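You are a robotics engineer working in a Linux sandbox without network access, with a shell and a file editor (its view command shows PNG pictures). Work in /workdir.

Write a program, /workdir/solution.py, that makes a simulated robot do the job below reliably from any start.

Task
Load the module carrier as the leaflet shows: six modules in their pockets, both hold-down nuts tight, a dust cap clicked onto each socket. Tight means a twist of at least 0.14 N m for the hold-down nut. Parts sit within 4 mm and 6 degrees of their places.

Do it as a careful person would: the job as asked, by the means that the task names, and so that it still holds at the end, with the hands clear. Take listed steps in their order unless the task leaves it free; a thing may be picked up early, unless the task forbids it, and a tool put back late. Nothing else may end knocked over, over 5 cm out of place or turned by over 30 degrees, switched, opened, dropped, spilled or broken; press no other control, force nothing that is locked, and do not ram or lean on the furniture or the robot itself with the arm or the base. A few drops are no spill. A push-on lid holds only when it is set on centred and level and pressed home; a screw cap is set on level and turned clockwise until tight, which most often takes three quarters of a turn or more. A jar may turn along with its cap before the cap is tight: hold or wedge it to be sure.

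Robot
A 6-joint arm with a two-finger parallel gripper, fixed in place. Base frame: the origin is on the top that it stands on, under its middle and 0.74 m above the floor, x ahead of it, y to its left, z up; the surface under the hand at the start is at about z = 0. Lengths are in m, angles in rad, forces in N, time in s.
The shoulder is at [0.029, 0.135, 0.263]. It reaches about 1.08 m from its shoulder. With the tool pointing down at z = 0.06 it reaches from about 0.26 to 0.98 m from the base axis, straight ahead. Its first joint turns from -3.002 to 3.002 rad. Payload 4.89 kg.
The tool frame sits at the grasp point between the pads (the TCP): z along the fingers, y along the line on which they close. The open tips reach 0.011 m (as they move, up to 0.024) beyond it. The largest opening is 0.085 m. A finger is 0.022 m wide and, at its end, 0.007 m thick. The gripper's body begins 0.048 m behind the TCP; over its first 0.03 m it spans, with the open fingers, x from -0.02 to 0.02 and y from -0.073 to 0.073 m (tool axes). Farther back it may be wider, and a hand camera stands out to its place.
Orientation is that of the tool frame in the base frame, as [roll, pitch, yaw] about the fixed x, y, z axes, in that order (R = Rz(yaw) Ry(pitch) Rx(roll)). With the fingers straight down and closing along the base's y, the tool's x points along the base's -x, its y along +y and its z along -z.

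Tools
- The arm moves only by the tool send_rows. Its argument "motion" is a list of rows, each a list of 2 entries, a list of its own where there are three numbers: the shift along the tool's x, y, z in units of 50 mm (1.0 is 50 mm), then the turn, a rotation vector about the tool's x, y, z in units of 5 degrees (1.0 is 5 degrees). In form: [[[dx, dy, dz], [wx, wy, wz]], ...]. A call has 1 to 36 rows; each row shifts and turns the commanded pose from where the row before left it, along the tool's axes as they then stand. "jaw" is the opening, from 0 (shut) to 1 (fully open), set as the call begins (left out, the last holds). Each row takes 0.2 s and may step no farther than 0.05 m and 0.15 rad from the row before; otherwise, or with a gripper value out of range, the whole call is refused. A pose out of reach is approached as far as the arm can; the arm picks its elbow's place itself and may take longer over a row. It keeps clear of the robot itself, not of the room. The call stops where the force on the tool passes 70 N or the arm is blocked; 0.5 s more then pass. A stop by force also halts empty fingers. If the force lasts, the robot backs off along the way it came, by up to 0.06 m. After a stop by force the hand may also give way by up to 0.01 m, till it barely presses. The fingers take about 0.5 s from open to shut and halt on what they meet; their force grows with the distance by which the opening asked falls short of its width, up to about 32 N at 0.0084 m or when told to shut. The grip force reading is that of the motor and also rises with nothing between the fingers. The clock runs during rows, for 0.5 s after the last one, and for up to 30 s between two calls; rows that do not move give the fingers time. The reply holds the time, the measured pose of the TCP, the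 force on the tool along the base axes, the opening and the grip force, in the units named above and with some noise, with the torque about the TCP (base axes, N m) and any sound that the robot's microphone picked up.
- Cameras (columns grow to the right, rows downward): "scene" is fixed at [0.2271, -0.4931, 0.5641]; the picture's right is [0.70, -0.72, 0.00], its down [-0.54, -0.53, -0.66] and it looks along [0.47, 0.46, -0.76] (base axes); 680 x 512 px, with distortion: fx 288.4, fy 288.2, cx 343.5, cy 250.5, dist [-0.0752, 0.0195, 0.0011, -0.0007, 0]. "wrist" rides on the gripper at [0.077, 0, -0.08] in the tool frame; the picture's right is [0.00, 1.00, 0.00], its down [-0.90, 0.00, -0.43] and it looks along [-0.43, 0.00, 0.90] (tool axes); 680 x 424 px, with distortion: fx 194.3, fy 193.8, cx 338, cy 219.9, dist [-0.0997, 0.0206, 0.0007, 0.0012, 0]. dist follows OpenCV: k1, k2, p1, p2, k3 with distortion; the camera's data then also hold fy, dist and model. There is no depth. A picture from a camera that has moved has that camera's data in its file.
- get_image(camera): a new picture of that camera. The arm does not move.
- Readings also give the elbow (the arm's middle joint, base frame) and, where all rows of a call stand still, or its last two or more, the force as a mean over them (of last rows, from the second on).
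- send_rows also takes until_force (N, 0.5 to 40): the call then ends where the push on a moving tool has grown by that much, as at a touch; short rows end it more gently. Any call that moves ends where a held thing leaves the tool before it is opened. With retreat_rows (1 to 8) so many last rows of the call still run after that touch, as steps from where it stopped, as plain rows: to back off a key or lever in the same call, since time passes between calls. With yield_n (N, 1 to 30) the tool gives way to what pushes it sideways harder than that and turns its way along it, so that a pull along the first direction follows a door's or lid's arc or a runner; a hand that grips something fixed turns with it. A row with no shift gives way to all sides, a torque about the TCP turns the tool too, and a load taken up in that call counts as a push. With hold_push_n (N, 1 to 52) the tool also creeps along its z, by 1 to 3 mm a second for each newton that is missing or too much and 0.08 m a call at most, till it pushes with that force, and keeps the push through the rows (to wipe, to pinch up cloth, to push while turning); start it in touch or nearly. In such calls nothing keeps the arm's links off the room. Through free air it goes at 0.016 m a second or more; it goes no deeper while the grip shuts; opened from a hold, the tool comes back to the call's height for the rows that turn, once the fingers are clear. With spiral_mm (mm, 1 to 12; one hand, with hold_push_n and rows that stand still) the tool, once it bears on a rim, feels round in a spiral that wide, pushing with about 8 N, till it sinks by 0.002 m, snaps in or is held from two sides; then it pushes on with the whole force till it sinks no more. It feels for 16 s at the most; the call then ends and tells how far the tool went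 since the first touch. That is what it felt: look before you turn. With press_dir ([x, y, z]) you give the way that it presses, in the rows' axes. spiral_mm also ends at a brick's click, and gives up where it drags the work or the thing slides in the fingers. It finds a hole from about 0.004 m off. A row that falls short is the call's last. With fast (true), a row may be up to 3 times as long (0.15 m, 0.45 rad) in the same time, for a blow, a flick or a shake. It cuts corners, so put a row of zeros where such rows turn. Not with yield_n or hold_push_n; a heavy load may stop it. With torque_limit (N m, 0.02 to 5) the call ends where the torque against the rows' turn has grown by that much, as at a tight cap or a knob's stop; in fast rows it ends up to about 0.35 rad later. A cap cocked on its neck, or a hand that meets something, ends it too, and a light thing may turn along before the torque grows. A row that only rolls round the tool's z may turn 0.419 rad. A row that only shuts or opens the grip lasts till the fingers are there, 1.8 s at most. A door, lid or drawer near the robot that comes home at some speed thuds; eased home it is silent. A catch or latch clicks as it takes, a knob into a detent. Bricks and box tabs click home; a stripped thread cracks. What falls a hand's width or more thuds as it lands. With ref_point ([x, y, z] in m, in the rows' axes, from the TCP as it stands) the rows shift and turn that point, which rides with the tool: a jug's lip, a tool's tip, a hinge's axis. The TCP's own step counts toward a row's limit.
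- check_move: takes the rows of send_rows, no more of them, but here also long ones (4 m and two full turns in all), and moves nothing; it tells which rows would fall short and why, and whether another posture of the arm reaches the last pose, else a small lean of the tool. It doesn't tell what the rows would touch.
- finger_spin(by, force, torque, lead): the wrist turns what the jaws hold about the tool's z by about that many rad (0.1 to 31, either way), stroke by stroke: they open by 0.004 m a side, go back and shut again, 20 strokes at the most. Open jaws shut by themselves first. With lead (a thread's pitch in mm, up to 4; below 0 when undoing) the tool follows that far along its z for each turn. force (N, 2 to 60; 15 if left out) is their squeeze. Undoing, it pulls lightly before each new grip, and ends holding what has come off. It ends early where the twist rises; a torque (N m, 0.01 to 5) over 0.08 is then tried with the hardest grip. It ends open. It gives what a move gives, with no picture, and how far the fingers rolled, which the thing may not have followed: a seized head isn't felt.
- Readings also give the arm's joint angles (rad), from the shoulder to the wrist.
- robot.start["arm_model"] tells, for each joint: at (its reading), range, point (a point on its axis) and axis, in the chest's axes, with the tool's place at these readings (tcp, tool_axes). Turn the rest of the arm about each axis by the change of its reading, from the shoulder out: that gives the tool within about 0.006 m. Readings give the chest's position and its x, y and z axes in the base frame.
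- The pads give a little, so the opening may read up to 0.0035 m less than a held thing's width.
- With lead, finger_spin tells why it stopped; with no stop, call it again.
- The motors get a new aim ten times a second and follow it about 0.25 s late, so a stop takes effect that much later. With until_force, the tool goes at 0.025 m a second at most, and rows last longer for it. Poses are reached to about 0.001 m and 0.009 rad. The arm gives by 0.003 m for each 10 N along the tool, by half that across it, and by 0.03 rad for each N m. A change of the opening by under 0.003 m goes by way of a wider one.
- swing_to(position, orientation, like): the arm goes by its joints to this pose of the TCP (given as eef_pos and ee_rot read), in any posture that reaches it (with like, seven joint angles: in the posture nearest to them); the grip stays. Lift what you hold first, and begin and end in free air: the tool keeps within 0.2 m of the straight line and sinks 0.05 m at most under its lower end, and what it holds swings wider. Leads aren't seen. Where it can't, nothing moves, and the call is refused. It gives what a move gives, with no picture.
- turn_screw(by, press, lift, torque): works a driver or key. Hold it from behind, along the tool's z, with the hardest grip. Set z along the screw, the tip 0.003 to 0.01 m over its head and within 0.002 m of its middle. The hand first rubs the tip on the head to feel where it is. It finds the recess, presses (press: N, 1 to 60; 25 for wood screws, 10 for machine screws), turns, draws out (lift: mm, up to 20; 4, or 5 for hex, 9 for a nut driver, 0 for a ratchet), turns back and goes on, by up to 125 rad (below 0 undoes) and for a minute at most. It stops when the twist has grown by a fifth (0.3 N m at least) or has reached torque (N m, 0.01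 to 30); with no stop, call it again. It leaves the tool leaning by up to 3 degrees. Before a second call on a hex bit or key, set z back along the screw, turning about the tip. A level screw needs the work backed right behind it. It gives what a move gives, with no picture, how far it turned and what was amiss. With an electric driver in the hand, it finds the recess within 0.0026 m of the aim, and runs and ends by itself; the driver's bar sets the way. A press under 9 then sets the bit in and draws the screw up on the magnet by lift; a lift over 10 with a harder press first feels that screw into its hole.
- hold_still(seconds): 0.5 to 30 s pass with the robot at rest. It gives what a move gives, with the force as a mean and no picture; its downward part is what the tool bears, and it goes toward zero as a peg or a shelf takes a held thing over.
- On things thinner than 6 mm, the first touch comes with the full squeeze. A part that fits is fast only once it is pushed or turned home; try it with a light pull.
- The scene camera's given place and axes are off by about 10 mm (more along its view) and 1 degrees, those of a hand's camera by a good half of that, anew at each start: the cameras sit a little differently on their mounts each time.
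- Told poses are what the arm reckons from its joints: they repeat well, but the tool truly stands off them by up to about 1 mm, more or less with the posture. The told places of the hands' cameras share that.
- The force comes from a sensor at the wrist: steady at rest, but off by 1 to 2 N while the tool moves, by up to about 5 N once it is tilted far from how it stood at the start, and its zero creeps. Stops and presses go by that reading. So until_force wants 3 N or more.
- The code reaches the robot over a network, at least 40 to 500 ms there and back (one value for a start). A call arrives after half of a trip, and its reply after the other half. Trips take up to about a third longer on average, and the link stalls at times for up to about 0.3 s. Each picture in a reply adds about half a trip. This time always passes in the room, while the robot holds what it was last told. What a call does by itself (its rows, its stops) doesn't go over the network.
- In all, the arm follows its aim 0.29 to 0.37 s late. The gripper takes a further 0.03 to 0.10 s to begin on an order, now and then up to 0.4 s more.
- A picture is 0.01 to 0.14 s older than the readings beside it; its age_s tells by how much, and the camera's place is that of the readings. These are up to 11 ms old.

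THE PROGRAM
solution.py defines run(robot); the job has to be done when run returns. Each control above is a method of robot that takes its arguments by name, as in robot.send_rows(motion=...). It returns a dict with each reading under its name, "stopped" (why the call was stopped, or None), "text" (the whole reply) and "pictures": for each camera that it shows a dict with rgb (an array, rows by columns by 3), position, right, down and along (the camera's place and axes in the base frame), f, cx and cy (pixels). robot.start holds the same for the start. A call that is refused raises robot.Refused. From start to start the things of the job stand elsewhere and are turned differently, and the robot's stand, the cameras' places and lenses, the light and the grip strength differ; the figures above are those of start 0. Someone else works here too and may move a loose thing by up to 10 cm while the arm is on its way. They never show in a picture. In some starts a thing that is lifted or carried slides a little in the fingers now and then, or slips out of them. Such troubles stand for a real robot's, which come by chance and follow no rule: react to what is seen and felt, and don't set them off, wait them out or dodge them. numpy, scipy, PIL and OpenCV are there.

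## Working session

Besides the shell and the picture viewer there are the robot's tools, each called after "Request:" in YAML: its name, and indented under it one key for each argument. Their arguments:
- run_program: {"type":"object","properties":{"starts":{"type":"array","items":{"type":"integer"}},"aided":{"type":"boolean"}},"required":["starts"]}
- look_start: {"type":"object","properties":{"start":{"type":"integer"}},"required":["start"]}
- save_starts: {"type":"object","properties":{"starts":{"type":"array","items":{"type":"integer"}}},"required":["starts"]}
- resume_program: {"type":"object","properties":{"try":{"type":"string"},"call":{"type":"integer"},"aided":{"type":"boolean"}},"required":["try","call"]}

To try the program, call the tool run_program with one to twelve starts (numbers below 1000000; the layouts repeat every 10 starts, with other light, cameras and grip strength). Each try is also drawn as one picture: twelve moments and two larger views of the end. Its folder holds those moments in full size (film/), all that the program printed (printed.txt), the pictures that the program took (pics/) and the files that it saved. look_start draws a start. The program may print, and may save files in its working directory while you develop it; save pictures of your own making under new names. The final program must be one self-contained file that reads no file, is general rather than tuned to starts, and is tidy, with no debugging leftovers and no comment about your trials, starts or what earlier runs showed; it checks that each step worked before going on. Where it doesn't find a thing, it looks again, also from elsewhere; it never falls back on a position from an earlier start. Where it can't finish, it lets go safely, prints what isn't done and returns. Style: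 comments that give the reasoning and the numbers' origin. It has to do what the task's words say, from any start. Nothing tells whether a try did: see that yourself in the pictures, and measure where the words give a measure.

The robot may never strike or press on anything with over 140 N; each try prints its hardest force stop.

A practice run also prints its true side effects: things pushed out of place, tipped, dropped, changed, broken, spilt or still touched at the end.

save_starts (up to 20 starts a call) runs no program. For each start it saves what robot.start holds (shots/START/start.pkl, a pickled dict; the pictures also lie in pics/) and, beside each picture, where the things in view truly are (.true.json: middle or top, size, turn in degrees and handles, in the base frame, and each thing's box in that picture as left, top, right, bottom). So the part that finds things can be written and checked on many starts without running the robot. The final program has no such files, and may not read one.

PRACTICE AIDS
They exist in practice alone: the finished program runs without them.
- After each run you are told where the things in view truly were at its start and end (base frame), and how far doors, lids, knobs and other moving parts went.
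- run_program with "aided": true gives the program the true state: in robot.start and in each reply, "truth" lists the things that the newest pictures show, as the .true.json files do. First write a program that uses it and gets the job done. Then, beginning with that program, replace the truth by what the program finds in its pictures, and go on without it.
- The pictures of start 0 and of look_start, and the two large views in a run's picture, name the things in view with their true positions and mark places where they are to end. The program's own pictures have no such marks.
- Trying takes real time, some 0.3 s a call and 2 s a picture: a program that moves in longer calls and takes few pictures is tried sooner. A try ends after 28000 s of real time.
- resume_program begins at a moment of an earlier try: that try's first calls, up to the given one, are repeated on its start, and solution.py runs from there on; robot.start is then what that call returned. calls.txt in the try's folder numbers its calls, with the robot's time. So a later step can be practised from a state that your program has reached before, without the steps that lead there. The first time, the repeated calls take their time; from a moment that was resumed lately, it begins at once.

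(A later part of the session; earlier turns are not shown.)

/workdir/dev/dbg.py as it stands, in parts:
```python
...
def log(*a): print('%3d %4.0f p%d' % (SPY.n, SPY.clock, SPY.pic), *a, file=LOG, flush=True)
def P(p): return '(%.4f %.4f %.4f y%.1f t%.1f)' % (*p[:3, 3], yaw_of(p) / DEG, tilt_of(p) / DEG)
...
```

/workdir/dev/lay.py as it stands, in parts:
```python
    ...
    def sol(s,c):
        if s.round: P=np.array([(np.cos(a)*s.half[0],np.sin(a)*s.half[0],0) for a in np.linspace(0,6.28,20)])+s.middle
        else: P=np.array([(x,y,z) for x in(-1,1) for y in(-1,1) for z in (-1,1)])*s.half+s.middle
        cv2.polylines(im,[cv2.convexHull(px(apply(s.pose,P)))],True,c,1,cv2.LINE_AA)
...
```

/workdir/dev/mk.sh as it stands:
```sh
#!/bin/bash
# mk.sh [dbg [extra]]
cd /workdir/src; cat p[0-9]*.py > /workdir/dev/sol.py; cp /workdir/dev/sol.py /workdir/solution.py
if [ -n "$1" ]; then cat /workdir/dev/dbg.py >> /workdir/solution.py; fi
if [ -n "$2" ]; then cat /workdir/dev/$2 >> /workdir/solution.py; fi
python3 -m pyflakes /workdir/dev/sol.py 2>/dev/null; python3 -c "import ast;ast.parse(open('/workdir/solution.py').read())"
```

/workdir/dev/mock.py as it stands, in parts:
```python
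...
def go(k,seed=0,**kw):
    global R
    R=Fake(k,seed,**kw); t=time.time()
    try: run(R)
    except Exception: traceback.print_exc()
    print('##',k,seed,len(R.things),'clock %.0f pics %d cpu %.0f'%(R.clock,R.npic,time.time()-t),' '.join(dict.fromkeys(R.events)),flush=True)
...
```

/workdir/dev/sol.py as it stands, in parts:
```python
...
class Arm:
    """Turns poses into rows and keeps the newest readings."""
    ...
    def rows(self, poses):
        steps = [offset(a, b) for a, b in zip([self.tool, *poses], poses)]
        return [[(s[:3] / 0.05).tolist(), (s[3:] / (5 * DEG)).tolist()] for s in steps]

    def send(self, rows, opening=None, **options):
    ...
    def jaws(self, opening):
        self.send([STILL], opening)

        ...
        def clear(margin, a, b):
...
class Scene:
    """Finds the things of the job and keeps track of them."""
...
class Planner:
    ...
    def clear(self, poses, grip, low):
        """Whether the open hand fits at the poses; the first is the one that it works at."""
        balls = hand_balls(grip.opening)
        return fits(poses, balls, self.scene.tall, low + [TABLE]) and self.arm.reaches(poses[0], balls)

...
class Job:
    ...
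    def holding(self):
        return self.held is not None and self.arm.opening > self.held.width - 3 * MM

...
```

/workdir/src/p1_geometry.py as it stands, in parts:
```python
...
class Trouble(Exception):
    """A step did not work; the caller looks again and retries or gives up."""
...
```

```bash
cd /workdir/dev; cat dbg.py; cat mock.py; cat rp.py; cat t28.py
```

```text
# ---- development tracing (not part of the final program)
import time, traceback
np.set_printoptions(precision=1, suppress=True, linewidth=250)
class Spy:
    def __init__(s, r): s.r = r; s.start = r.start; s.Refused = r.Refused; s.truth = []; s.n = 0; s.clock = 0; s.pic = 0
    def __getattr__(s, k):
        f = getattr(s.r, k)
        def g(**kw):
            r = f(**kw); s.n += 1; s.last = r
            if 'truth' in r and k == 'get_image': s.truth = r['truth']
            if k == 'get_image': s.pic += 1
            s.clock = r.get('clock', s.clock)
            if k == 'finger_spin' or 'spiral_mm' in kw or 'hold_push_n' in kw: log('   ', k, ' | '.join(l for l in r['text'].split('\n') if not l.startswith(('chest', 'elbow', 'joint', 'clock', 'ee_rot'))))
            elif r.get('stopped') or r.get('heard'): log('   stop', str(r.get('stopped'))[:60], r.get('heard', ''), r.get('ft_force'))
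            return r
        return g
LOG = open('log.txt', 'w')
def log(*a): print('%3d %4.0f p%d' % (SPY.n, SPY.clock, SPY.pic), *a, file=LOG, flush=True)
def P(p): return '(%.4f %.4f %.4f y%.1f t%.1f)' % (*p[:3, 3], yaw_of(p) / DEG, tilt_of(p) / DEG)
def O(o): return str(np.r_[o[:3] * 1e3, o[3:] / DEG])
MID = {'module': 0.015, 'cap': 0.0107, 'nut': 0.0113, 'carrier': 0.02}
def truth(model, pose):
    key = {'module': 'control', 'cap': 'cap', 'nut': 'nut', 'carrier': 'carrier'}[model.name]
    c = apply(pose, EZ * MID[model.name]); T = [a for a in SPY.truth if key in a['name']]
    if not T: return ''
    a = min(T, key=lambda a: np.linalg.norm(c - a['centre'])); per = {'module': 360, 'nut': 1e-3}.get(model.name, 180)
    return 'err %s yaw %.1f truetilt %s' % ((c - a['centre']) * 1e3, (yaw_of(pose) / DEG - a['yaw'] + per / 2) % per - per / 2, a['tilt'])
def trace(cls, name, after):
    if not hasattr(cls, name): return
    f = getattr(cls, name)
    def g(self, *a, **k):
        t = time.process_time()
        try: r = f(self, *a, **k)
        except Trouble as e:
            if not getattr(e, 'seen', 0): log('!!', name, e); e.seen = 1
            raise
        m = after(self, r, *a, **k); t = time.process_time() - t
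        if m is not None: log(name, m, '[%.1fs]' % t if t > 1.5 else '')
        return r
    setattr(cls, name, g)
def G(g): return 'w%.0f lean%.0f h%.0f' % (g.width * 1e3, g.lean / DEG, np.arctan2(-g.tool[0, 1], g.tool[1, 1]) / DEG)
SC = []
_bf = best_fit
def best_fit(*a, **k):
    r = _bf(*a, **k); SC.append(r); return r
trace(Scene, 'find_carrier', lambda s, r: P(s.carrier) + ' %.2f' % SC[-1][1])
trace(Scene, 'find_leaflet', lambda s, r, v: P(r @ shift(0, .0965, 0)) + ' views %d' % len(v))
trace(Scene, 'stand_leaflet', lambda s, r, p: P(p @ shift(0, .0965, 0)))
trace(Scene, 'calibrate', lambda s, r: '%s %s %s' % (s.mount_error * 1e3, P(s.carrier), truth(CARRIER, s.carrier)))
def L(p): return p.model.name[0] + ('F' if p.fallen else '') + '(%.3f %.3f)' % tuple(p.pose[:2, 3])
trace(Scene, 'notice', lambda s, r, *a: ''.join(sorted(p.model.name[0] for p in s.loose)) + ' '.join([''] + ['FALLEN ' + P(p.pose) + truth(p.model, p.pose) for p in s.loose if p.fallen]))
trace(Scene, 'survey', lambda s, r, *a: ' '.join(map(L, s.loose)))
trace(Scene, 'track_carrier', lambda s, r, *a: P(s.carrier) + ' %.2f' % SC[-1][1])
trace(Planner, 'plan', lambda s, r, *a: '%s %s %s %s %s %s' % (r.action, r.part.model.name, P(r.part.pose), G(r.grip), 'goal ' + P(r.goal) if r.action != 'put' else '', truth(r.part.model, r.part.pose)))
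trace(Job, 'take', lambda s, r, p: 'held-nominal %s %.2f op %.4f' % (O(offset(inv(p.grip.tool), s.held.pose)), SC[-1][1], s.arm.opening))
trace(Job, 'check_hold', lambda s, r, v: '%s held-nominal %s %s' % (['%.2f' % q[1] for q in SC[-2:]], O(offset(inv(s.held.grip.tool), s.held.pose)), truth(s.held.model, s.arm.tool @ s.held.pose)))
trace(Job, 'lower', lambda s, r, g, m: 'short %.1f xy %s' % (s.short_of(g) * 1e3, O(offset(g, s.arm.tool @ s.held.pose))))
trace(Scene, 'seated', lambda s, r, v, pl, *a: '%s %s %s %.2f %s' % (pl.name, r is not None, O(offset(pl.pose(s.carrier), SC[-1][0])), SC[-1][1], truth(pl.model, SC[-1][0])))
trace(Job, 'step', lambda s, r, pl: '======== %s fastened %s' % (pl.name, pl.fastened))
def TR(): return ' '.join('%s(%.3f %.3f %.3f y%s t%s)' % (a['name'][:6], *a['centre'], a['yaw'], a['tilt']) for a in SPY.truth if a['tilt'] > 3 and a['name'] != 'leaflet')
for _n in ('recover', 'rearrange', 'set_down', 'tighten', 'review', 'press', 'set_aside', 'find_dropped', 'put', 'approach', 'withdraw'): trace(Job, _n, lambda s, r, *a, n=_n: None if n in ('put', 'approach') else TR())
_follow = Arm.follow
def follow(s, poses, opening=None):
    try: return _follow(s, poses, opening)
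    except Trouble: log('   miss', O(offset(poses[-1], s.tool)), 'goal', P(poses[-1]), np.round(stance(poses[-1]), 2).tolist(), 'rows', len(poses), SPY.last['text'].replace('\n', ' | ')[:600]); raise
Arm.follow = follow
trace(Arm, 'travel', lambda s, r, *a, **k: None)
_run = run
def run(robot):
    global SPY
    SPY = Spy(robot)
    try: _run(SPY)
    except Exception: log(traceback.format_exc()); print(traceback.format_exc()[-600:])
    log('end')
"""Kinematic mock: true vision replaced by truth. python mock.py seed..."""
import sys, time, traceback
from lay import *
import sol
class Refused(Exception): pass
class Thing:
    def __init__(s,m,p): s.model=m; s.pose=p; s.place=None; s.z=0
class Fake:
    Refused=Refused
    def __init__(s,k,seed,pmove=0,pdrop=0,verbose=0):
        s.L=layout(k); s.rng=np.random.default_rng(seed); s.things=[Thing(m,p) for m,p in s.L['parts']]
        s.carrier=s.L['carrier']; s.tool=shift(.3885,.2126,.2538)@turn(EZ*np.pi)@DOWN; s.op=.085; s.held=None; s.n=0; s.clock=0; s.pmove=pmove; s.pdrop=pdrop
        s.events=[]; s.start=s.reply(); s.npic=0
    def reply(s,**k): return dict(dict(eef_pos=s.tool[:3,3].tolist(),ee_rot=Rotation.from_matrix(s.tool[:3,:3]).as_euler('xyz').tolist(),opening=s.op,stopped=None,text='',clock=s.clock),**k)
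    def get_image(s,camera):
        s.npic+=1; s.clock+=.5
        p=s.tool@MOUNT if camera=='wrist' else frame(np.array([(.7,-.72,0),(-.54,-.53,-.66),(.47,.46,-.76)]).T,(.2271,-.4931,.5641))
        w=camera=='wrist'
        return dict(pictures={camera:dict(rgb=np.full((424 if w else 512,680,3),100,np.uint8),position=p[:3,3],right=p[:3,0],down=p[:3,1],along=p[:3,2],f=194 if w else 288,cx=340,cy=220 if w else 250)})
    def check_move(s,motion): return {}
    def support(s,t,pose):
        c=inv(s.carrier)@pose
        for half in (np.eye(4),turn(EZ*np.pi)):
            if t.model is MODULE and any(apart(half@c,p)<.003 for p in POCKETS): return POCKET_FLOOR
            if t.model is NUT and any(apart(c,p)<.003 for p in STUDS): return CARRIER_TOP+NUT_START
        if t.model is CAP and any(o.model is MODULE and apart(o.pose@CAP_SEAT,pose)<.003 for o in s.things): return .028
        return 0
    def send_rows(s,motion,jaw=None,until_force=None,**k):
        assert 1<=len(motion)<=36
        s.clock+=.7; heard=None
        if jaw is not None:
            assert 0<=jaw<=1
            if jaw==0 and not s.held:
                s.op=0
                tip=apply(s.tool,EZ*.02)
                for t in s.things:
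                    if min(x.distance(tip) for x in placed(t.model.solids,t.pose))<.011 :
                        G=[g for g in GRIPS[t.model]+DRAGS[t.model]]
                        if t.model is NUT: s.op=.027
                        else:
                            g=min(G,key=lambda g:min(np.linalg.norm(offset(t.pose@q@g.tool,s.tool)*(1,1,1,.05,.05,.05)) for q in SAME[t.model])); s.op=g.width
                        s.held=t; s.rel=inv(s.tool)@t.pose
            elif jaw>0:
                s.op=jaw*.085
                if s.held:
                    t=s.held; s.held=None; z=s.support(t,t.pose); t.pose=level(t.pose,z)
        for r in motion:
            d=np.r_[np.array(r[0])*.05,np.array(r[1])*5*DEG]
            if np.linalg.norm(d[:3])>.05 or np.linalg.norm(d[3:])>.15: raise Refused('step')
            s.tool=s.tool@nudge(d); s.clock+=.2
            j=Postures([stance(s.tool)])
            if np.abs(j.tools[0]-s.tool).max()>1e-4 or j.joints[0,2]<1e-3: s.events.append('UNREACH')
            hb=hand_balls(s.op); c=apply(s.tool,hb[:,:3])
            for t in s.things:
                if t is not s.held and np.linalg.norm(t.pose[:3,3]-s.tool[:3,3])<.2 and min((x.distance(c)-hb[:,3]).min() for x in placed(t.model.solids,t.pose))<-.002: s.events.append('HIT %s %d'%(t.model.name,s.clock))
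            if s.held:
                t=s.held; t.pose=s.tool@s.rel; z=s.support(t,t.pose); low=t.model.lowest(t.pose)-t.model.lowest(np.eye(4))
                if low<z-1e-4:
                    if not until_force: s.events.append('RAM %s %.4f'%(t.model.name,low-z))
                    s.tool=shift(0,0,z-low)@s.tool; t.pose=s.tool@s.rel
                    return s.reply(stopped='force',heard='snap' if t.model is CAP and z>0 else None)
                if low>.03 and s.rng.random()<s.pdrop:
                    s.held=None; s.op=0; p=s.free(t,t.pose,.05); t.pose=p; s.events.append('drop '+t.model.name); return s.reply(stopped='left')
        if not s.held and len(motion)>6 and s.rng.random()<s.pmove:
            loose=[t for t in s.things if t.pose[2,3]<.001]
            if loose:
                t=min(loose,key=lambda t:apart(t.pose,s.tool))
                if s.tool[2,3]>.06: t.pose=s.free(t,t.pose,.1); s.events.append('move '+t.model.name)
        return s.reply()
    def free(s,t,pose,r):
        for i in range(3000):
            p=flat(*(pose[:2,3]+s.rng.uniform(-1,1,2)*r*(.7+i/500)),yaw_of(pose)+s.rng.uniform(-.3,.3)); P=apply(p,t.model.hull)
            S=placed(CARRIER.solids,s.carrier)+placed(LEAFLET_SOLIDS,s.L['leaflet'])+[WALL.at(s.L['leaflet'])]+STAND+[x for o in s.things if o is not t for x in placed(o.model.solids,o.pose)]
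            if min(x.distance(P).min() for x in S)>.006: return p
    def finger_spin(s,**k):
        s.clock+=160
        t=min(s.things,key=lambda t:apart(t.pose,s.tool)); assert t.model is NUT
        t.pose=level(t.pose,CARRIER_TOP+.0007); s.op=.038
        return s.reply(stopped='the twist rose')
R=None
def vis(view,p,screens=()): return view.shows(apply(p,EZ*.02)[None],screens).all()
def fit(view,model,guess,spread=LYING,screens=(),doubt=0):
    if model is CARRIER: C=[R.carrier,R.carrier@turn(EZ*np.pi)]
    else: C=[t.pose@q for t in R.things if t.model.name==model.name for q in SAME[t.model]]
    if model is NUT: C=[frame(guess[:3,:3],c[:3,3]) for c in C]
    c=min(C,key=lambda c:np.linalg.norm(offset(guess,c)*(1,1,1,.05,.05,.05)))
    ok=np.linalg.norm(offset(guess,c)*(1,1,1,.05,.05,.05))<.01 and view.shows(apply(c,model.hull)).mean()>.3
    return (c,.9) if ok else (guess,.1)
def candidates(view,model,centre,half,rise,screens):
    return [level(t.pose,rise) for t in R.things if t.model is model and np.abs(t.pose[:2,3]-centre).max()<half and vis(view,t.pose,screens) and np.linalg.norm(t.pose[:3,3]-view.eye)<(.5 if view.rgb.shape[0]==424 else 1.1)]
def find(views,looks,*a,**k): return (R.L['leaflet'] if looks is LEAFLET_LOOKS else (R.carrier if not a or np.shape(a[0])!=(4,4) or np.cos(yaw_of(a[0])-yaw_of(R.carrier))>0 else R.carrier@turn(EZ*np.pi))),.8
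sol.fit=fit; sol.candidates=candidates; sol.find_large=find; sol.find_near=find; sol.calibrate=lambda v,c,s:(np.zeros(6),c)
_plan=Planner.plan
def plan(self,place):
    t=time.time(); r=_plan(self,place); t=time.time()-t
    if t>3: R.events.append('slow%.0f'%t)
    return r
Planner.plan=plan
for n in ('take','rearrange'):
    def w(n=n,f=getattr(Job,n)):
        def g(self,p):
            if p.action!='put' or p.grip.lean: R.events.append('%s:%s%d'%(p.action,p.part.model.name[0],round(p.grip.lean/DEG)))
            return f(self,p)
        setattr(Job,n,g)
    w()
def go(k,seed=0,**kw):
    global R
    R=Fake(k,seed,**kw); t=time.time()
    try: run(R)
    except Exception: traceback.print_exc()
    print('##',k,seed,len(R.things),'clock %.0f pics %d cpu %.0f'%(R.clock,R.npic,time.time()-t),' '.join(dict.fromkeys(R.events)),flush=True)
if __name__=='__main__':
    pm,pd=float(sys.argv[1]),float(sys.argv[2])
    for a in sys.argv[3:]: go(int(a)%10,int(a),pmove=pm,pdrop=pd)
import os; os.environ['OMP_NUM_THREADS']='1'
from sol import *
import glob,json
from v0 import grid as G, crop
np.set_printoptions(precision=2,suppress=True,linewidth=200)
def pics(run): 
    d=(glob.glob(f'../runs/{run:03d}_*')[0] if isinstance(run,int) else '../runs/%03d_start%d'%run)
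    return sorted((f for f in glob.glob(d+'/pics/*.png') if not os.path.basename(f).startswith('000')),key=lambda f:int(os.path.basename(f).split('_')[0]))
def view(run,k,opening=0.085,m=np.zeros(6)):
    f=pics(run)[k-1]; j=json.load(open(f[:-4]+'.json')); j['rgb']=cv2.imread(f)[...,::-1]
    v=View(j,opening if 'wrist' in f else None,np.array(m)*1e-3); v.raw=j['rgb']; return v
def draw(v,items,f=2,screens=(),im=None):
    if im is None: im=cv2.resize(np.clip(v.rgb*1.2,0,255).astype(np.uint8),None,fx=f,fy=f,interpolation=cv2.INTER_CUBIC)
    for model,pose in items:
        use,found,normal,w=find_edges(v,model,pose,2,screens)
        px=v.project(apply(pose,model.point[use]))
        for p,q,n,ww in zip(px,found,normal,w):
            ok=ww>0 and abs((q-p)@n)<0.8
            cv2.circle(im,tuple(np.round(((p+.5)*f-.5)*16).astype(int)),20,(0,0,255) if ok else (255,0,255),-1,cv2.LINE_AA,4)
    return im
def O(o): return str(np.r_[o[:3] * 1e3, o[3:] / DEG])

def mount(run):
    import re
    l=[l for l in open('../runs/%03d_start%d/log.txt'%run) if 'calibrate [' in l][0]
    return [float(x) for x in re.search(r'\[(.*?)\]',l).group(1).split()]
from lay import *
import sol
run=(12,48); L=layout(8)
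class A:
    tool=view(run,45).tool; opening=.085
    def near(s,*a): return False
    def reaches(s,*a): print('   reaches?'); return True
sc=Scene(A()); sc.carrier=flat(.4024,-.2248,45.8*DEG); sc.stand_leaflet(L['leaflet'])
sc.places=[Place('m',MODULE,p,.016) for p in POCKETS]
v=view(run,45,.085,mount(run))
tgt=min(sc.places,key=lambda p:apart(p.pose(sc.carrier),shift(.38,-.35,0)))
for p in sc.places: p.filled=p is not tgt
sc.drops=[(MODULE,np.array([.39,-.34]))]; sc.table=list(apply(sc.carrier,CARRIER.hull)[:,:2])+[p[:2,3] for m,p in L['parts']]
sc.notice(v,np.array([.39,-.34]),.2)
part=[p for p in sc.loose if p.model is MODULE][0]; print(O(offset(tgt.pose(sc.carrier),part.pose)))
pl=Planner(sc.arm,sc)
for g in GRIPS[MODULE]:
    tool=part.pose@g.tool; poses=[tool@shift(0,0,-b) for b in (0,.015,.04,.07)]
    low=sc.low(part.pose,part); own=placed(MODULE.solids,part.pose,-2)
    j,b,o=gaps([stance(p) for p in poses],hand_balls(g.opening),sc.tall,low+own)
    print(round(g.width*1e3),round(g.lean/DEG),'j %.2f b %.0f o %.1f'%(j.min(),b.min()*1e3,o.min()*1e3),o.min(0).argmin(),o.shape[1],end=' | ')
```

```bash
cd /workdir/dev; ./mk.sh; (timeout 560 python3 mock.py 0 0 0 1 2 3 4 > /tmp/m1.txt 2>&1 &) ; timeout 560 python3 mock.py 0 0 5 6 7 8 9 > /tmp/m2.txt 2>&1; sleep 5; cat /tmp/m1.txt /tmp/m2.txt | cut -c1-250
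```

```text
The carrier is loaded.
## 0 0 14 clock 801 pics 90 cpu 6 put:m-30
The carrier is loaded.
## 1 1 14 clock 789 pics 90 cpu 7 put:m-15 put:m22
The carrier is loaded.
## 2 2 14 clock 800 pics 89 cpu 7 put:m15 put:m30 put:c15
The carrier is loaded.
## 3 3 14 clock 834 pics 91 cpu 11 put:m22 park:m22 put:m-8 put:c-8
The carrier is loaded.
## 4 4 14 clock 810 pics 94 cpu 7 put:m8 put:m-8 put:m22 put:n15 put:c-8
The carrier is loaded.
## 5 5 14 clock 874 pics 107 cpu 11 put:m8 put:m-15 put:m-22 put:c8 put:c-8 put:c-15
The carrier is loaded.
## 6 6 14 clock 878 pics 107 cpu 31 put:m-8 park:m38 drag:m30 put:m-30 put:n15 put:c8
The carrier is loaded.
## 7 7 14 clock 852 pics 94 cpu 12 put:m-8 put:m8 put:m15 park:m60 put:c-8 put:c8
The carrier is loaded.
## 8 8 14 clock 796 pics 89 cpu 11 put:m22 put:n8
The carrier is loaded.
## 9 9 14 clock 911 pics 110 cpu 265 put:m22 park:m60 put:c-8
```

```bash
cd /workdir/dev; cat > /tmp/prof9.py <<'E'
import sys; sys.path.insert(0,'/workdir/dev')
import mock, sol, time
import numpy as np
_fw=sol.find_way
def fw(start,goal,back,clear):
    t=time.time(); r=_fw(start,goal,back,clear); t=time.time()-t
    if t>2: print('find_way %.0fs'%t, r is not None, 'margin',clear.args[0], np.round(start,3), np.round(goal,3),flush=True)
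    return r
sol.find_way=fw
mock.go(9,9)
E
timeout 570 python3 /tmp/prof9.py
```

```text
find_way 5s False margin 0.012 [-0.36  0.47  0.23  0.    1.57 -0.36] [-2.62  0.32  0.18  0.69  1.68 -0.13]
find_way 5s False margin 0.01 [-0.36  0.47  0.23  0.    1.57 -0.36] [-2.62  0.32  0.18  0.69  1.68 -0.13]
find_way 5s False margin 0.008 [-0.36  0.47  0.23  0.    1.57 -0.36] [-2.62  0.32  0.18  0.69  1.68 -0.13]
find_way 5s False margin 0.005 [-0.36  0.47  0.23  0.    1.57 -0.36] [-2.62  0.32  0.18  0.69  1.68 -0.13]
find_way 5s False margin 0.003 [-0.36  0.47  0.23  0.    1.57 -0.36] [-2.62  0.32  0.18  0.69  1.68 -0.13]
find_way 6s False margin 0.012 [-0.46  0.44  0.22 -0.32  1.42 -0.43] [-2.74  0.28  0.18  0.68  1.76 -0.23]
find_way 6s False margin 0.01 [-0.46  0.44  0.22 -0.32  1.42 -0.43] [-2.74  0.28  0.18  0.68  1.76 -0.23]
find_way 6s False margin 0.008 [-0.46  0.44  0.22 -0.32  1.42 -0.43] [-2.74  0.28  0.18  0.68  1.76 -0.23]
find_way 5s False margin 0.005 [-0.46  0.44  0.22 -0.32  1.42 -0.43] [-2.74  0.28  0.18  0.68  1.76 -0.23]
find_way 5s False margin 0.003 [-0.46  0.44  0.22 -0.32  1.42 -0.43] [-2.74  0.28  0.18  0.68  1.76 -0.23]
find_way 5s False margin 0.012 [-1.75  0.69  0.23  0.    1.57 -0.36] [-2.62  0.33  0.22  0.34  1.63 -0.17]
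find_way 5s False margin 0.01 [-1.75  0.69  0.23  0.    1.57 -0.36] [-2.62  0.33  0.22  0.34  1.63 -0.17]
find_way 5s False margin 0.008 [-1.75  0.69  0.23  0.    1.57 -0.36] [-2.62  0.33  0.22  0.34  1.63 -0.17]
find_way 6s False margin 0.005 [-1.75  0.69  0.23  0.    1.57 -0.36] [-2.62  0.33  0.22  0.34  1.63 -0.17]
find_way 5s False margin 0.003 [-1.75  0.69  0.23  0.    1.57 -0.36] [-2.62  0.33  0.22  0.34  1.63 -0.17]
find_way 5s False margin 0.012 [-1.75  0.69  0.23  0.    1.57 -0.36] [-2.66  0.36  0.18  0.69  1.71 -0.17]
find_way 5s False margin 0.01 [-1.75  0.69  0.23  0.    1.57 -0.36] [-2.66  0.36  0.18  0.69  1.71 -0.17]
find_way 5s False margin 0.008 [-1.75  0.69  0.23  0.    1.57 -0.36] [-2.66  0.36  0.18  0.69  1.71 -0.17]
find_way 5s False margin 0.005 [-1.75  0.69  0.23  0.    1.57 -0.36] [-2.66  0.36  0.18  0.69  1.71 -0.17]
find_way 5s False margin 0.003 [-1.75  0.69  0.23  0.    1.57 -0.36] [-2.66  0.36  0.18  0.69  1.71 -0.17]
find_way 6s False margin 0.012 [ 0.38  0.23  0.18  0.67  1.77 -0.25] [-2.73  0.31  0.18  0.68  1.75 -0.22]
find_way 6s False margin 0.01 [ 0.38  0.23  0.18  0.67  1.77 -0.25] [-2.73  0.31  0.18  0.68  1.75 -0.22]
find_way 6s False margin 0.008 [ 0.38  0.23  0.18  0.67  1.77 -0.25] [-2.73  0.31  0.18  0.68  1.75 -0.22]
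find_way 6s False margin 0.005 [ 0.38  0.23  0.18  0.67  1.77 -0.25] [-2.73  0.31  0.18  0.68  1.75 -0.22]
find_way 6s False margin 0.003 [ 0.38  0.23  0.18  0.67  1.77 -0.25] [-2.73  0.31  0.18  0.68  1.75 -0.22]
find_way 5s False margin 0.012 [ 0.38  0.23  0.18  0.67  1.77 -0.25] [-2.62  0.35  0.22  0.34  1.63 -0.16]
find_way 5s False margin 0.01 [ 0.38  0.23  0.18  0.67  1.77 -0.25] [-2.62  0.35  0.22  0.34  1.63 -0.16]
find_way 6s False margin 0.008 [ 0.38  0.23  0.18  0.67  1.77 -0.25] [-2.62  0.35  0.22  0.34  1.63 -0.16]
find_way 5s False margin 0.005 [ 0.38  0.23  0.18  0.67  1.77 -0.25] [-2.62  0.35  0.22  0.34  1.63 -0.16]
find_way 5s False margin 0.003 [ 0.38  0.23  0.18  0.67  1.77 -0.25] [-2.62  0.35  0.22  0.34  1.63 -0.16]
find_way 5s False margin 0.012 [ 0.38  0.23  0.18  0.67  1.77 -0.25] [2.78 0.23 0.18 0.67 1.36 0.26]
find_way 5s False margin 0.01 [ 0.38  0.23  0.18  0.67  1.77 -0.25] [2.78 0.23 0.18 0.67 1.36 0.26]
find_way 5s False margin 0.008 [ 0.38  0.23  0.18  0.67  1.77 -0.25] [2.78 0.23 0.18 0.67 1.36 0.26]
find_way 5s False margin 0.005 [ 0.38  0.23  0.18  0.67  1.77 -0.25] [2.78 0.23 0.18 0.67 1.36 0.26]
find_way 5s False margin 0.003 [ 0.38  0.23  0.18  0.67  1.77 -0.25] [2.78 0.23 0.18 0.67 1.36 0.26]
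find_way 6s False margin 0.012 [ 0.38  0.25  0.18  0.67  1.77 -0.25] [-2.79  0.27  0.18  0.67  1.79 -0.27]
find_way 6s False margin 0.01 [ 0.38  0.25  0.18  0.67  1.77 -0.25] [-2.79  0.27  0.18  0.67  1.79 -0.27]
find_way 6s False margin 0.008 [ 0.38  0.25  0.18  0.67  1.77 -0.25] [-2.79  0.27  0.18  0.67  1.79 -0.27]
find_way 6s False margin 0.005 [ 0.38  0.25  0.18  0.67  1.77 -0.25] [-2.79  0.27  0.18  0.67  1.79 -0.27]
find_way 6s False margin 0.003 [ 0.38  0.25  0.18  0.67  1.77 -0.25] [-2.79  0.27  0.18  0.67  1.79 -0.27]
find_way 6s False margin 0.012 [ 0.38  0.25  0.18  0.67  1.77 -0.25] [-2.67  0.4   0.26  0.69  1.71 -0.17]
find_way 6s False margin 0.01 [ 0.38  0.25  0.18  0.67  1.77 -0.25] [-2.67  0.4   0.26  0.69  1.71 -0.17]
find_way 6s False margin 0.008 [ 0.38  0.25  0.18  0.67  1.77 -0.25] [-2.67  0.4   0.26  0.69  1.71 -0.17]
find_way 6s False margin 0.005 [ 0.38  0.25  0.18  0.67  1.77 -0.25] [-2.67  0.4   0.26  0.69  1.71 -0.17]
find_way 6s False margin 0.003 [ 0.38  0.25  0.18  0.67  1.77 -0.25] [-2.67  0.4   0.26  0.69  1.71 -0.17]
find_way 4s True margin 0.012 [-0.32  0.35  0.1  -0.    1.57  2.22] [-1.54  0.47  0.1   0.    1.57  1.54]
The carrier is loaded.
## 9 9 14 clock 911 pics 110 cpu 267 put:m22 park:m60 put:c-8
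```

```bash
cd /workdir/dev; (timeout 560 python3 mock.py 0.03 0.004 10 11 12 13 14 20 21 22 23 24 > /tmp/m1.txt 2>&1 &) ; timeout 560 python3 mock.py 0.03 0.004 15 16 17 18 25 26 27 28 > /tmp/m2.txt 2>&1; sleep 5; cat /tmp/m1.txt /tmp/m2.txt | grep -v 'move ended early\|is loaded' | cut -c1-220
```

```text
## 0 10 14 clock 912 pics 107 cpu 9 put:m-30 move cap drop cap put:c8
cap 1: the cap slipped out of the fingers
## 1 11 14 clock 831 pics 98 cpu 8 move module put:m-15 put:m22 drop cap HIT module 642 HIT module 643
## 2 12 14 clock 894 pics 103 cpu 11 drop module put:m-8 put:m8 put:m15 put:m30 drop nut put:c15 drop cap park:c-15
## 3 13 14 clock 885 pics 101 cpu 14 move module drop module put:m-8 put:m8 put:m22 park:m22 drop cap put:c-8
## 4 14 14 clock 959 pics 123 cpu 14 put:m8 put:m-8 move module drop module put:m-15 put:n15 drop cap move cap put:c-8 put:c-15
## 0 20 14 clock 817 pics 93 cpu 6 put:m-30 drop nut
cap 5: the cap slipped out of the fingers
## 1 21 14 clock 844 pics 100 cpu 8 drop module put:m8 move module put:m-8 put:m-15 put:m22 drop cap HIT module 765 HIT module 766
## 2 22 14 clock 851 pics 97 cpu 12 put:m15 put:m30 drop nut move cap drop cap put:c15
## 3 23 14 clock 837 pics 92 cpu 12 move module put:m22 park:m22 put:m-8 put:c-8
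## 4 24 14 clock 827 pics 97 cpu 8 put:m8 put:m-8 put:m22 put:n15 drop cap put:c-8
cap 6: the cap slipped out of the fingers
## 5 15 14 clock 918 pics 115 cpu 13 move cap put:m8 put:m-15 put:m-22 put:c8 put:c-8 drag:c-15 drop cap HIT module 870 HIT module 871
## 6 16 14 clock 892 pics 111 cpu 31 move module put:m-8 park:m38 put:m-30 put:n15 move cap put:c8 drop cap
## 7 17 14 clock 929 pics 112 cpu 11 move module put:m-8 put:m8 drop module put:m15 park:m60 drop nut put:c-8 drop cap put:c8 move cap
module 3: the fingers missed the module
## 8 18 14 clock 832 pics 95 cpu 11 move module put:m22 put:n8 drop cap
## 5 25 14 clock 874 pics 108 cpu 11 move cap put:m8 put:m-15 put:m-22 put:c8 put:c-15 put:c-22
nut 1: the fingers missed the nut
## 6 26 14 clock 935 pics 116 cpu 33 drop module put:m-8 move cap park:m38 drag:m30 put:m-30 drop nut move nut put:n15 put:c8
## 7 27 14 clock 854 pics 95 cpu 11 move module put:m-8 put:m8 put:m30 park:m60 move cap put:c-8 put:c8
## 8 28 14 clock 865 pics 102 cpu 15 put:m22 drop nut put:n8 move cap drop cap put:c-8
```

```bash
cd /workdir/dev; sed -i 's/sc.drops=\[(MODULE,np.array(\[.39,-.34\]))\]/sc.dropped={MODULE}/' t28.py; python3 t28.py 2>&1 | cut -c1-1500; grep -n 'FALLEN\|!!' ../runs/011_start29/log.txt | cut -c1-220 | head -20
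```

```text
[-0.24  8.37 13.65  8.51 -6.39  1.38]
46 0 j 0.54 b 101 o 8.0 23 24 | 46 8 j 0.62 b 99 o 8.0 23 24 | 46 -8 j 0.42 b 105 o 8.0 23 24 | 46 15 j 0.68 b 97 o 8.0 23 24 | 46 -15 j 0.32 b 108 o 8.0 23 24 | 46 22 j 0.74 b 96 o 8.0 23 24 | 46 -22 j 0.22 b 83 o 8.0 23 24 | 46 30 j 0.83 b 96 o 8.0 23 24 | 46 -30 j 0.14 b 48 o 8.0 23 24 | 46 38 j 0.93 b 96 o 8.0 23 24 | 46 45 j 1.01 b 96 o 8.0 23 24 | 46 52 j 1.02 b 97 o 8.0 23 24 | 46 60 j 0.90 b 96 o 8.0 23 24 | 46 0 j 0.14 b 95 o 8.0 23 24 | 46 8 j 0.17 b 98 o 8.0 23 24 | 46 -8 j 0.10 b 92 o 8.0 23 24 | 46 15 j 0.20 b 102 o 8.0 23 24 | 46 -15 j 0.07 b 91 o 8.0 23 24 | 46 22 j 0.22 b 83 o 8.0 23 24 | 46 -22 j 0.04 b 89 o 8.0 23 24 | 46 30 j 0.14 b 48 o 8.0 23 24 | 46 -30 j 0.01 b 89 o 8.0 23 24 | 46 38 j 0.08 b 13 o 8.0 23 24 | 46 45 j 0.08 b -18 o 8.0 23 24 | 46 52 j -0.20 b -50 o 8.0 23 24 | 46 60 j -0.46 b -59 o 4.4 4 24 | 16 0 j 0.55 b 113 o 8.0 23 24 | 16 8 j 0.55 b 93 o 8.0 23 24 | 16 -8 j 0.55 b 120 o 8.0 23 24 | 16 15 j 0.57 b 74 o 8.0 23 24 | 16 -15 j 0.56 b 111 o 8.0 23 24 | 16 22 j 0.59 b 57 o 8.0 23 24 | 16 -22 j 0.57 b 102 o 8.0 23 24 | 16 30 j 0.58 b 38 o 8.0 23 24 | 16 -30 j 0.60 b 93 o 8.0 23 24 | 16 38 j 0.44 b 21 o 8.0 23 24 | 16 45 j 0.32 b 7 o 8.0 23 24 | 16 52 j 0.20 b -6 o 8.0 23 24 | 16 60 j 0.07 b -21 o 2.0 18 24 | 16 0 j 0.55 b 103 o 8.0 23 24 | 16 8 j 0.55 b 120 o 8.0 23 24 | 16 -8 j 0.55 b 85 o 8.0 23 24 | 16 15 j 0.56 b 111 o 8.0 23 24 | 16 -15 j 0.57 b 70 o 8.0 23 24 | 16 22 j 0.57 b 102 o 8.0 23 24 | 16 -22 j 0.59 b 55 o 8.0 23 24 | 16 30 j 0
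44: 62  146 p24 !! take the fingers missed the module
179:237  727 p69 !! travel a move ended early (stopped in row 12: the held thing left the tool; the commanded pose is now the measured one)
180:242  733 p70 notice ccccc FALLEN (0.1843 -0.6316 0.0126 y146.5 t129.9)err [-3.2 -1.7 -3.3] yaw 0.5 truetilt 130 
184:244  741 p71 notice ccccc FALLEN (0.1874 -0.6305 0.0173 y146.0 t130.4)err [-0.1 -0.7  1.4] yaw 0.0 truetilt 130 
187:255  764 p72 notice cccccc FALLEN (0.1448 -0.6813 0.0185 y145.9 t130.1)err [ 0.4 -0.5  2.6] yaw -0.1 truetilt 130 FALLEN (0.0251 -0.6541 -0.0044 y96.9 t0.1)err [-2.9  1.9 -4.7] yaw -0.1 truetilt 0 FALLEN (0.1843 -0.7
191:257  768 p73 notice ccccc FALLEN (0.1448 -0.6812 0.0181 y146.2 t130.4)err [ 0.3 -0.4  2.2] yaw 0.2 truetilt 130 [2.1s]
220:293  837 p81 !! travel a move ended early (stopped in row 7: the held thing left the tool; the commanded pose is now the measured one)
230:306  864 p84 !! travel a move ended early (stopped in row 17: the held thing left the tool; the commanded pose is now the measured one)
```

```bash
cd /workdir/runs; grep -H 'left the tool' */log.txt | grep '!!' | sed 's/; the commanded.*//; s/a move ended early//' | cut -c1-120; ls | tail -32 | tr '\n' ' '
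```

```text
010_start9/log.txt: 60  152 p23 !! take  (stopped in row 7: the held thing left the tool
010_start9/log.txt:145  317 p43 !! take  (stopped in row 7: the held thing left the tool
011_start22/log.txt: 63  157 p23 !! travel  (stopped in row 14: the held thing left the tool
011_start22/log.txt:140  298 p43 !! take  (stopped in row 7: the held thing left the tool
011_start29/log.txt:237  727 p69 !! travel  (stopped in row 12: the held thing left the tool
011_start29/log.txt:293  837 p81 !! travel  (stopped in row 7: the held thing left the tool
011_start29/log.txt:306  864 p84 !! travel  (stopped in row 17: the held thing left the tool
012_start40/log.txt:268  910 p85 !! travel  (stopped in row 17: the held thing left the tool
012_start47/log.txt:110  235 p30 !! take  (stopped in row 7: the held thing left the tool
012_start47/log.txt:138  315 p38 !! travel  (stopped in row 15: the held thing left the tool
012_start48/log.txt:123  317 p43 !! put  (stopped in row 8: the held thing left the tool
008_start0 009_start0 010_start3 010_start6 010_start7 010_start9 011_start20 011_start21 011_start22 011_start24 011_start25 011_start28 011_start29 011_start31 011_start32 011_start34 011_start36 011_start37 012_start40 012_start41 012_start42 012_start43 012_start44 012_start45 012_start46 012_start47 012_start48 012_start49 013_start46 014_start46 015_start46 016_start46 
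```

```bash
cd /workdir/dev; cat > inject.py <<'E'


# ---- development only: lets go of parts on the way, to exercise the recovery
INJ = dict(left=None, rng=None, job=None, p=0.35)
_lift = Job.lift
def lift(s):
    if INJ['rng'] is None: INJ['rng'] = np.random.default_rng(int(SPY.start['pictures']['wrist']['rgb'].astype(np.int64).sum()))
    INJ['job'] = s
    INJ['left'] = int(INJ['rng'].integers(2, 34)) if INJ['rng'].random() < INJ['p'] else None
    return _lift(s)
Job.lift = lift
_follow2 = Arm.follow
def follow2(s, poses, opening=None):
    job, k = INJ['job'], INJ['left']
    if job is None or job.held is None or k is None or not job.holding():
        if job is not None and job.held is None: INJ['left'] = None
        return _follow2(s, poses, opening)
    if k >= len(poses):
        INJ['left'] -= len(poses)
        return _follow2(s, poses, opening)
    INJ['left'] = None
    poses = list(poses)
    r = s.send(s.rows(poses[:k + 1]))
    log('INJECT', job.held.model.name, P(s.tool @ job.held.pose))
    rest = poses[k + 1:k + 4] or poses[-1:]
    s.send(s.rows(rest), s.opening + 0.016)
    s.jaws(0)
    s.trail = poses[:k + 4]
    raise Trouble('injected drop')
Arm.follow = follow2
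_pic = Scene.picture
def picture(s):
    v = _pic(s)
    if len(s.differences) % 25 == 0: log('differences', np.round(np.median(s.differences, 0) * 1e3, 2).tolist(), np.round(np.std(s.differences, 0) * 1e3, 2).tolist())
    return v
Scene.picture = picture
E
./mk.sh dbg inject.py
```

```text
(no output)
```

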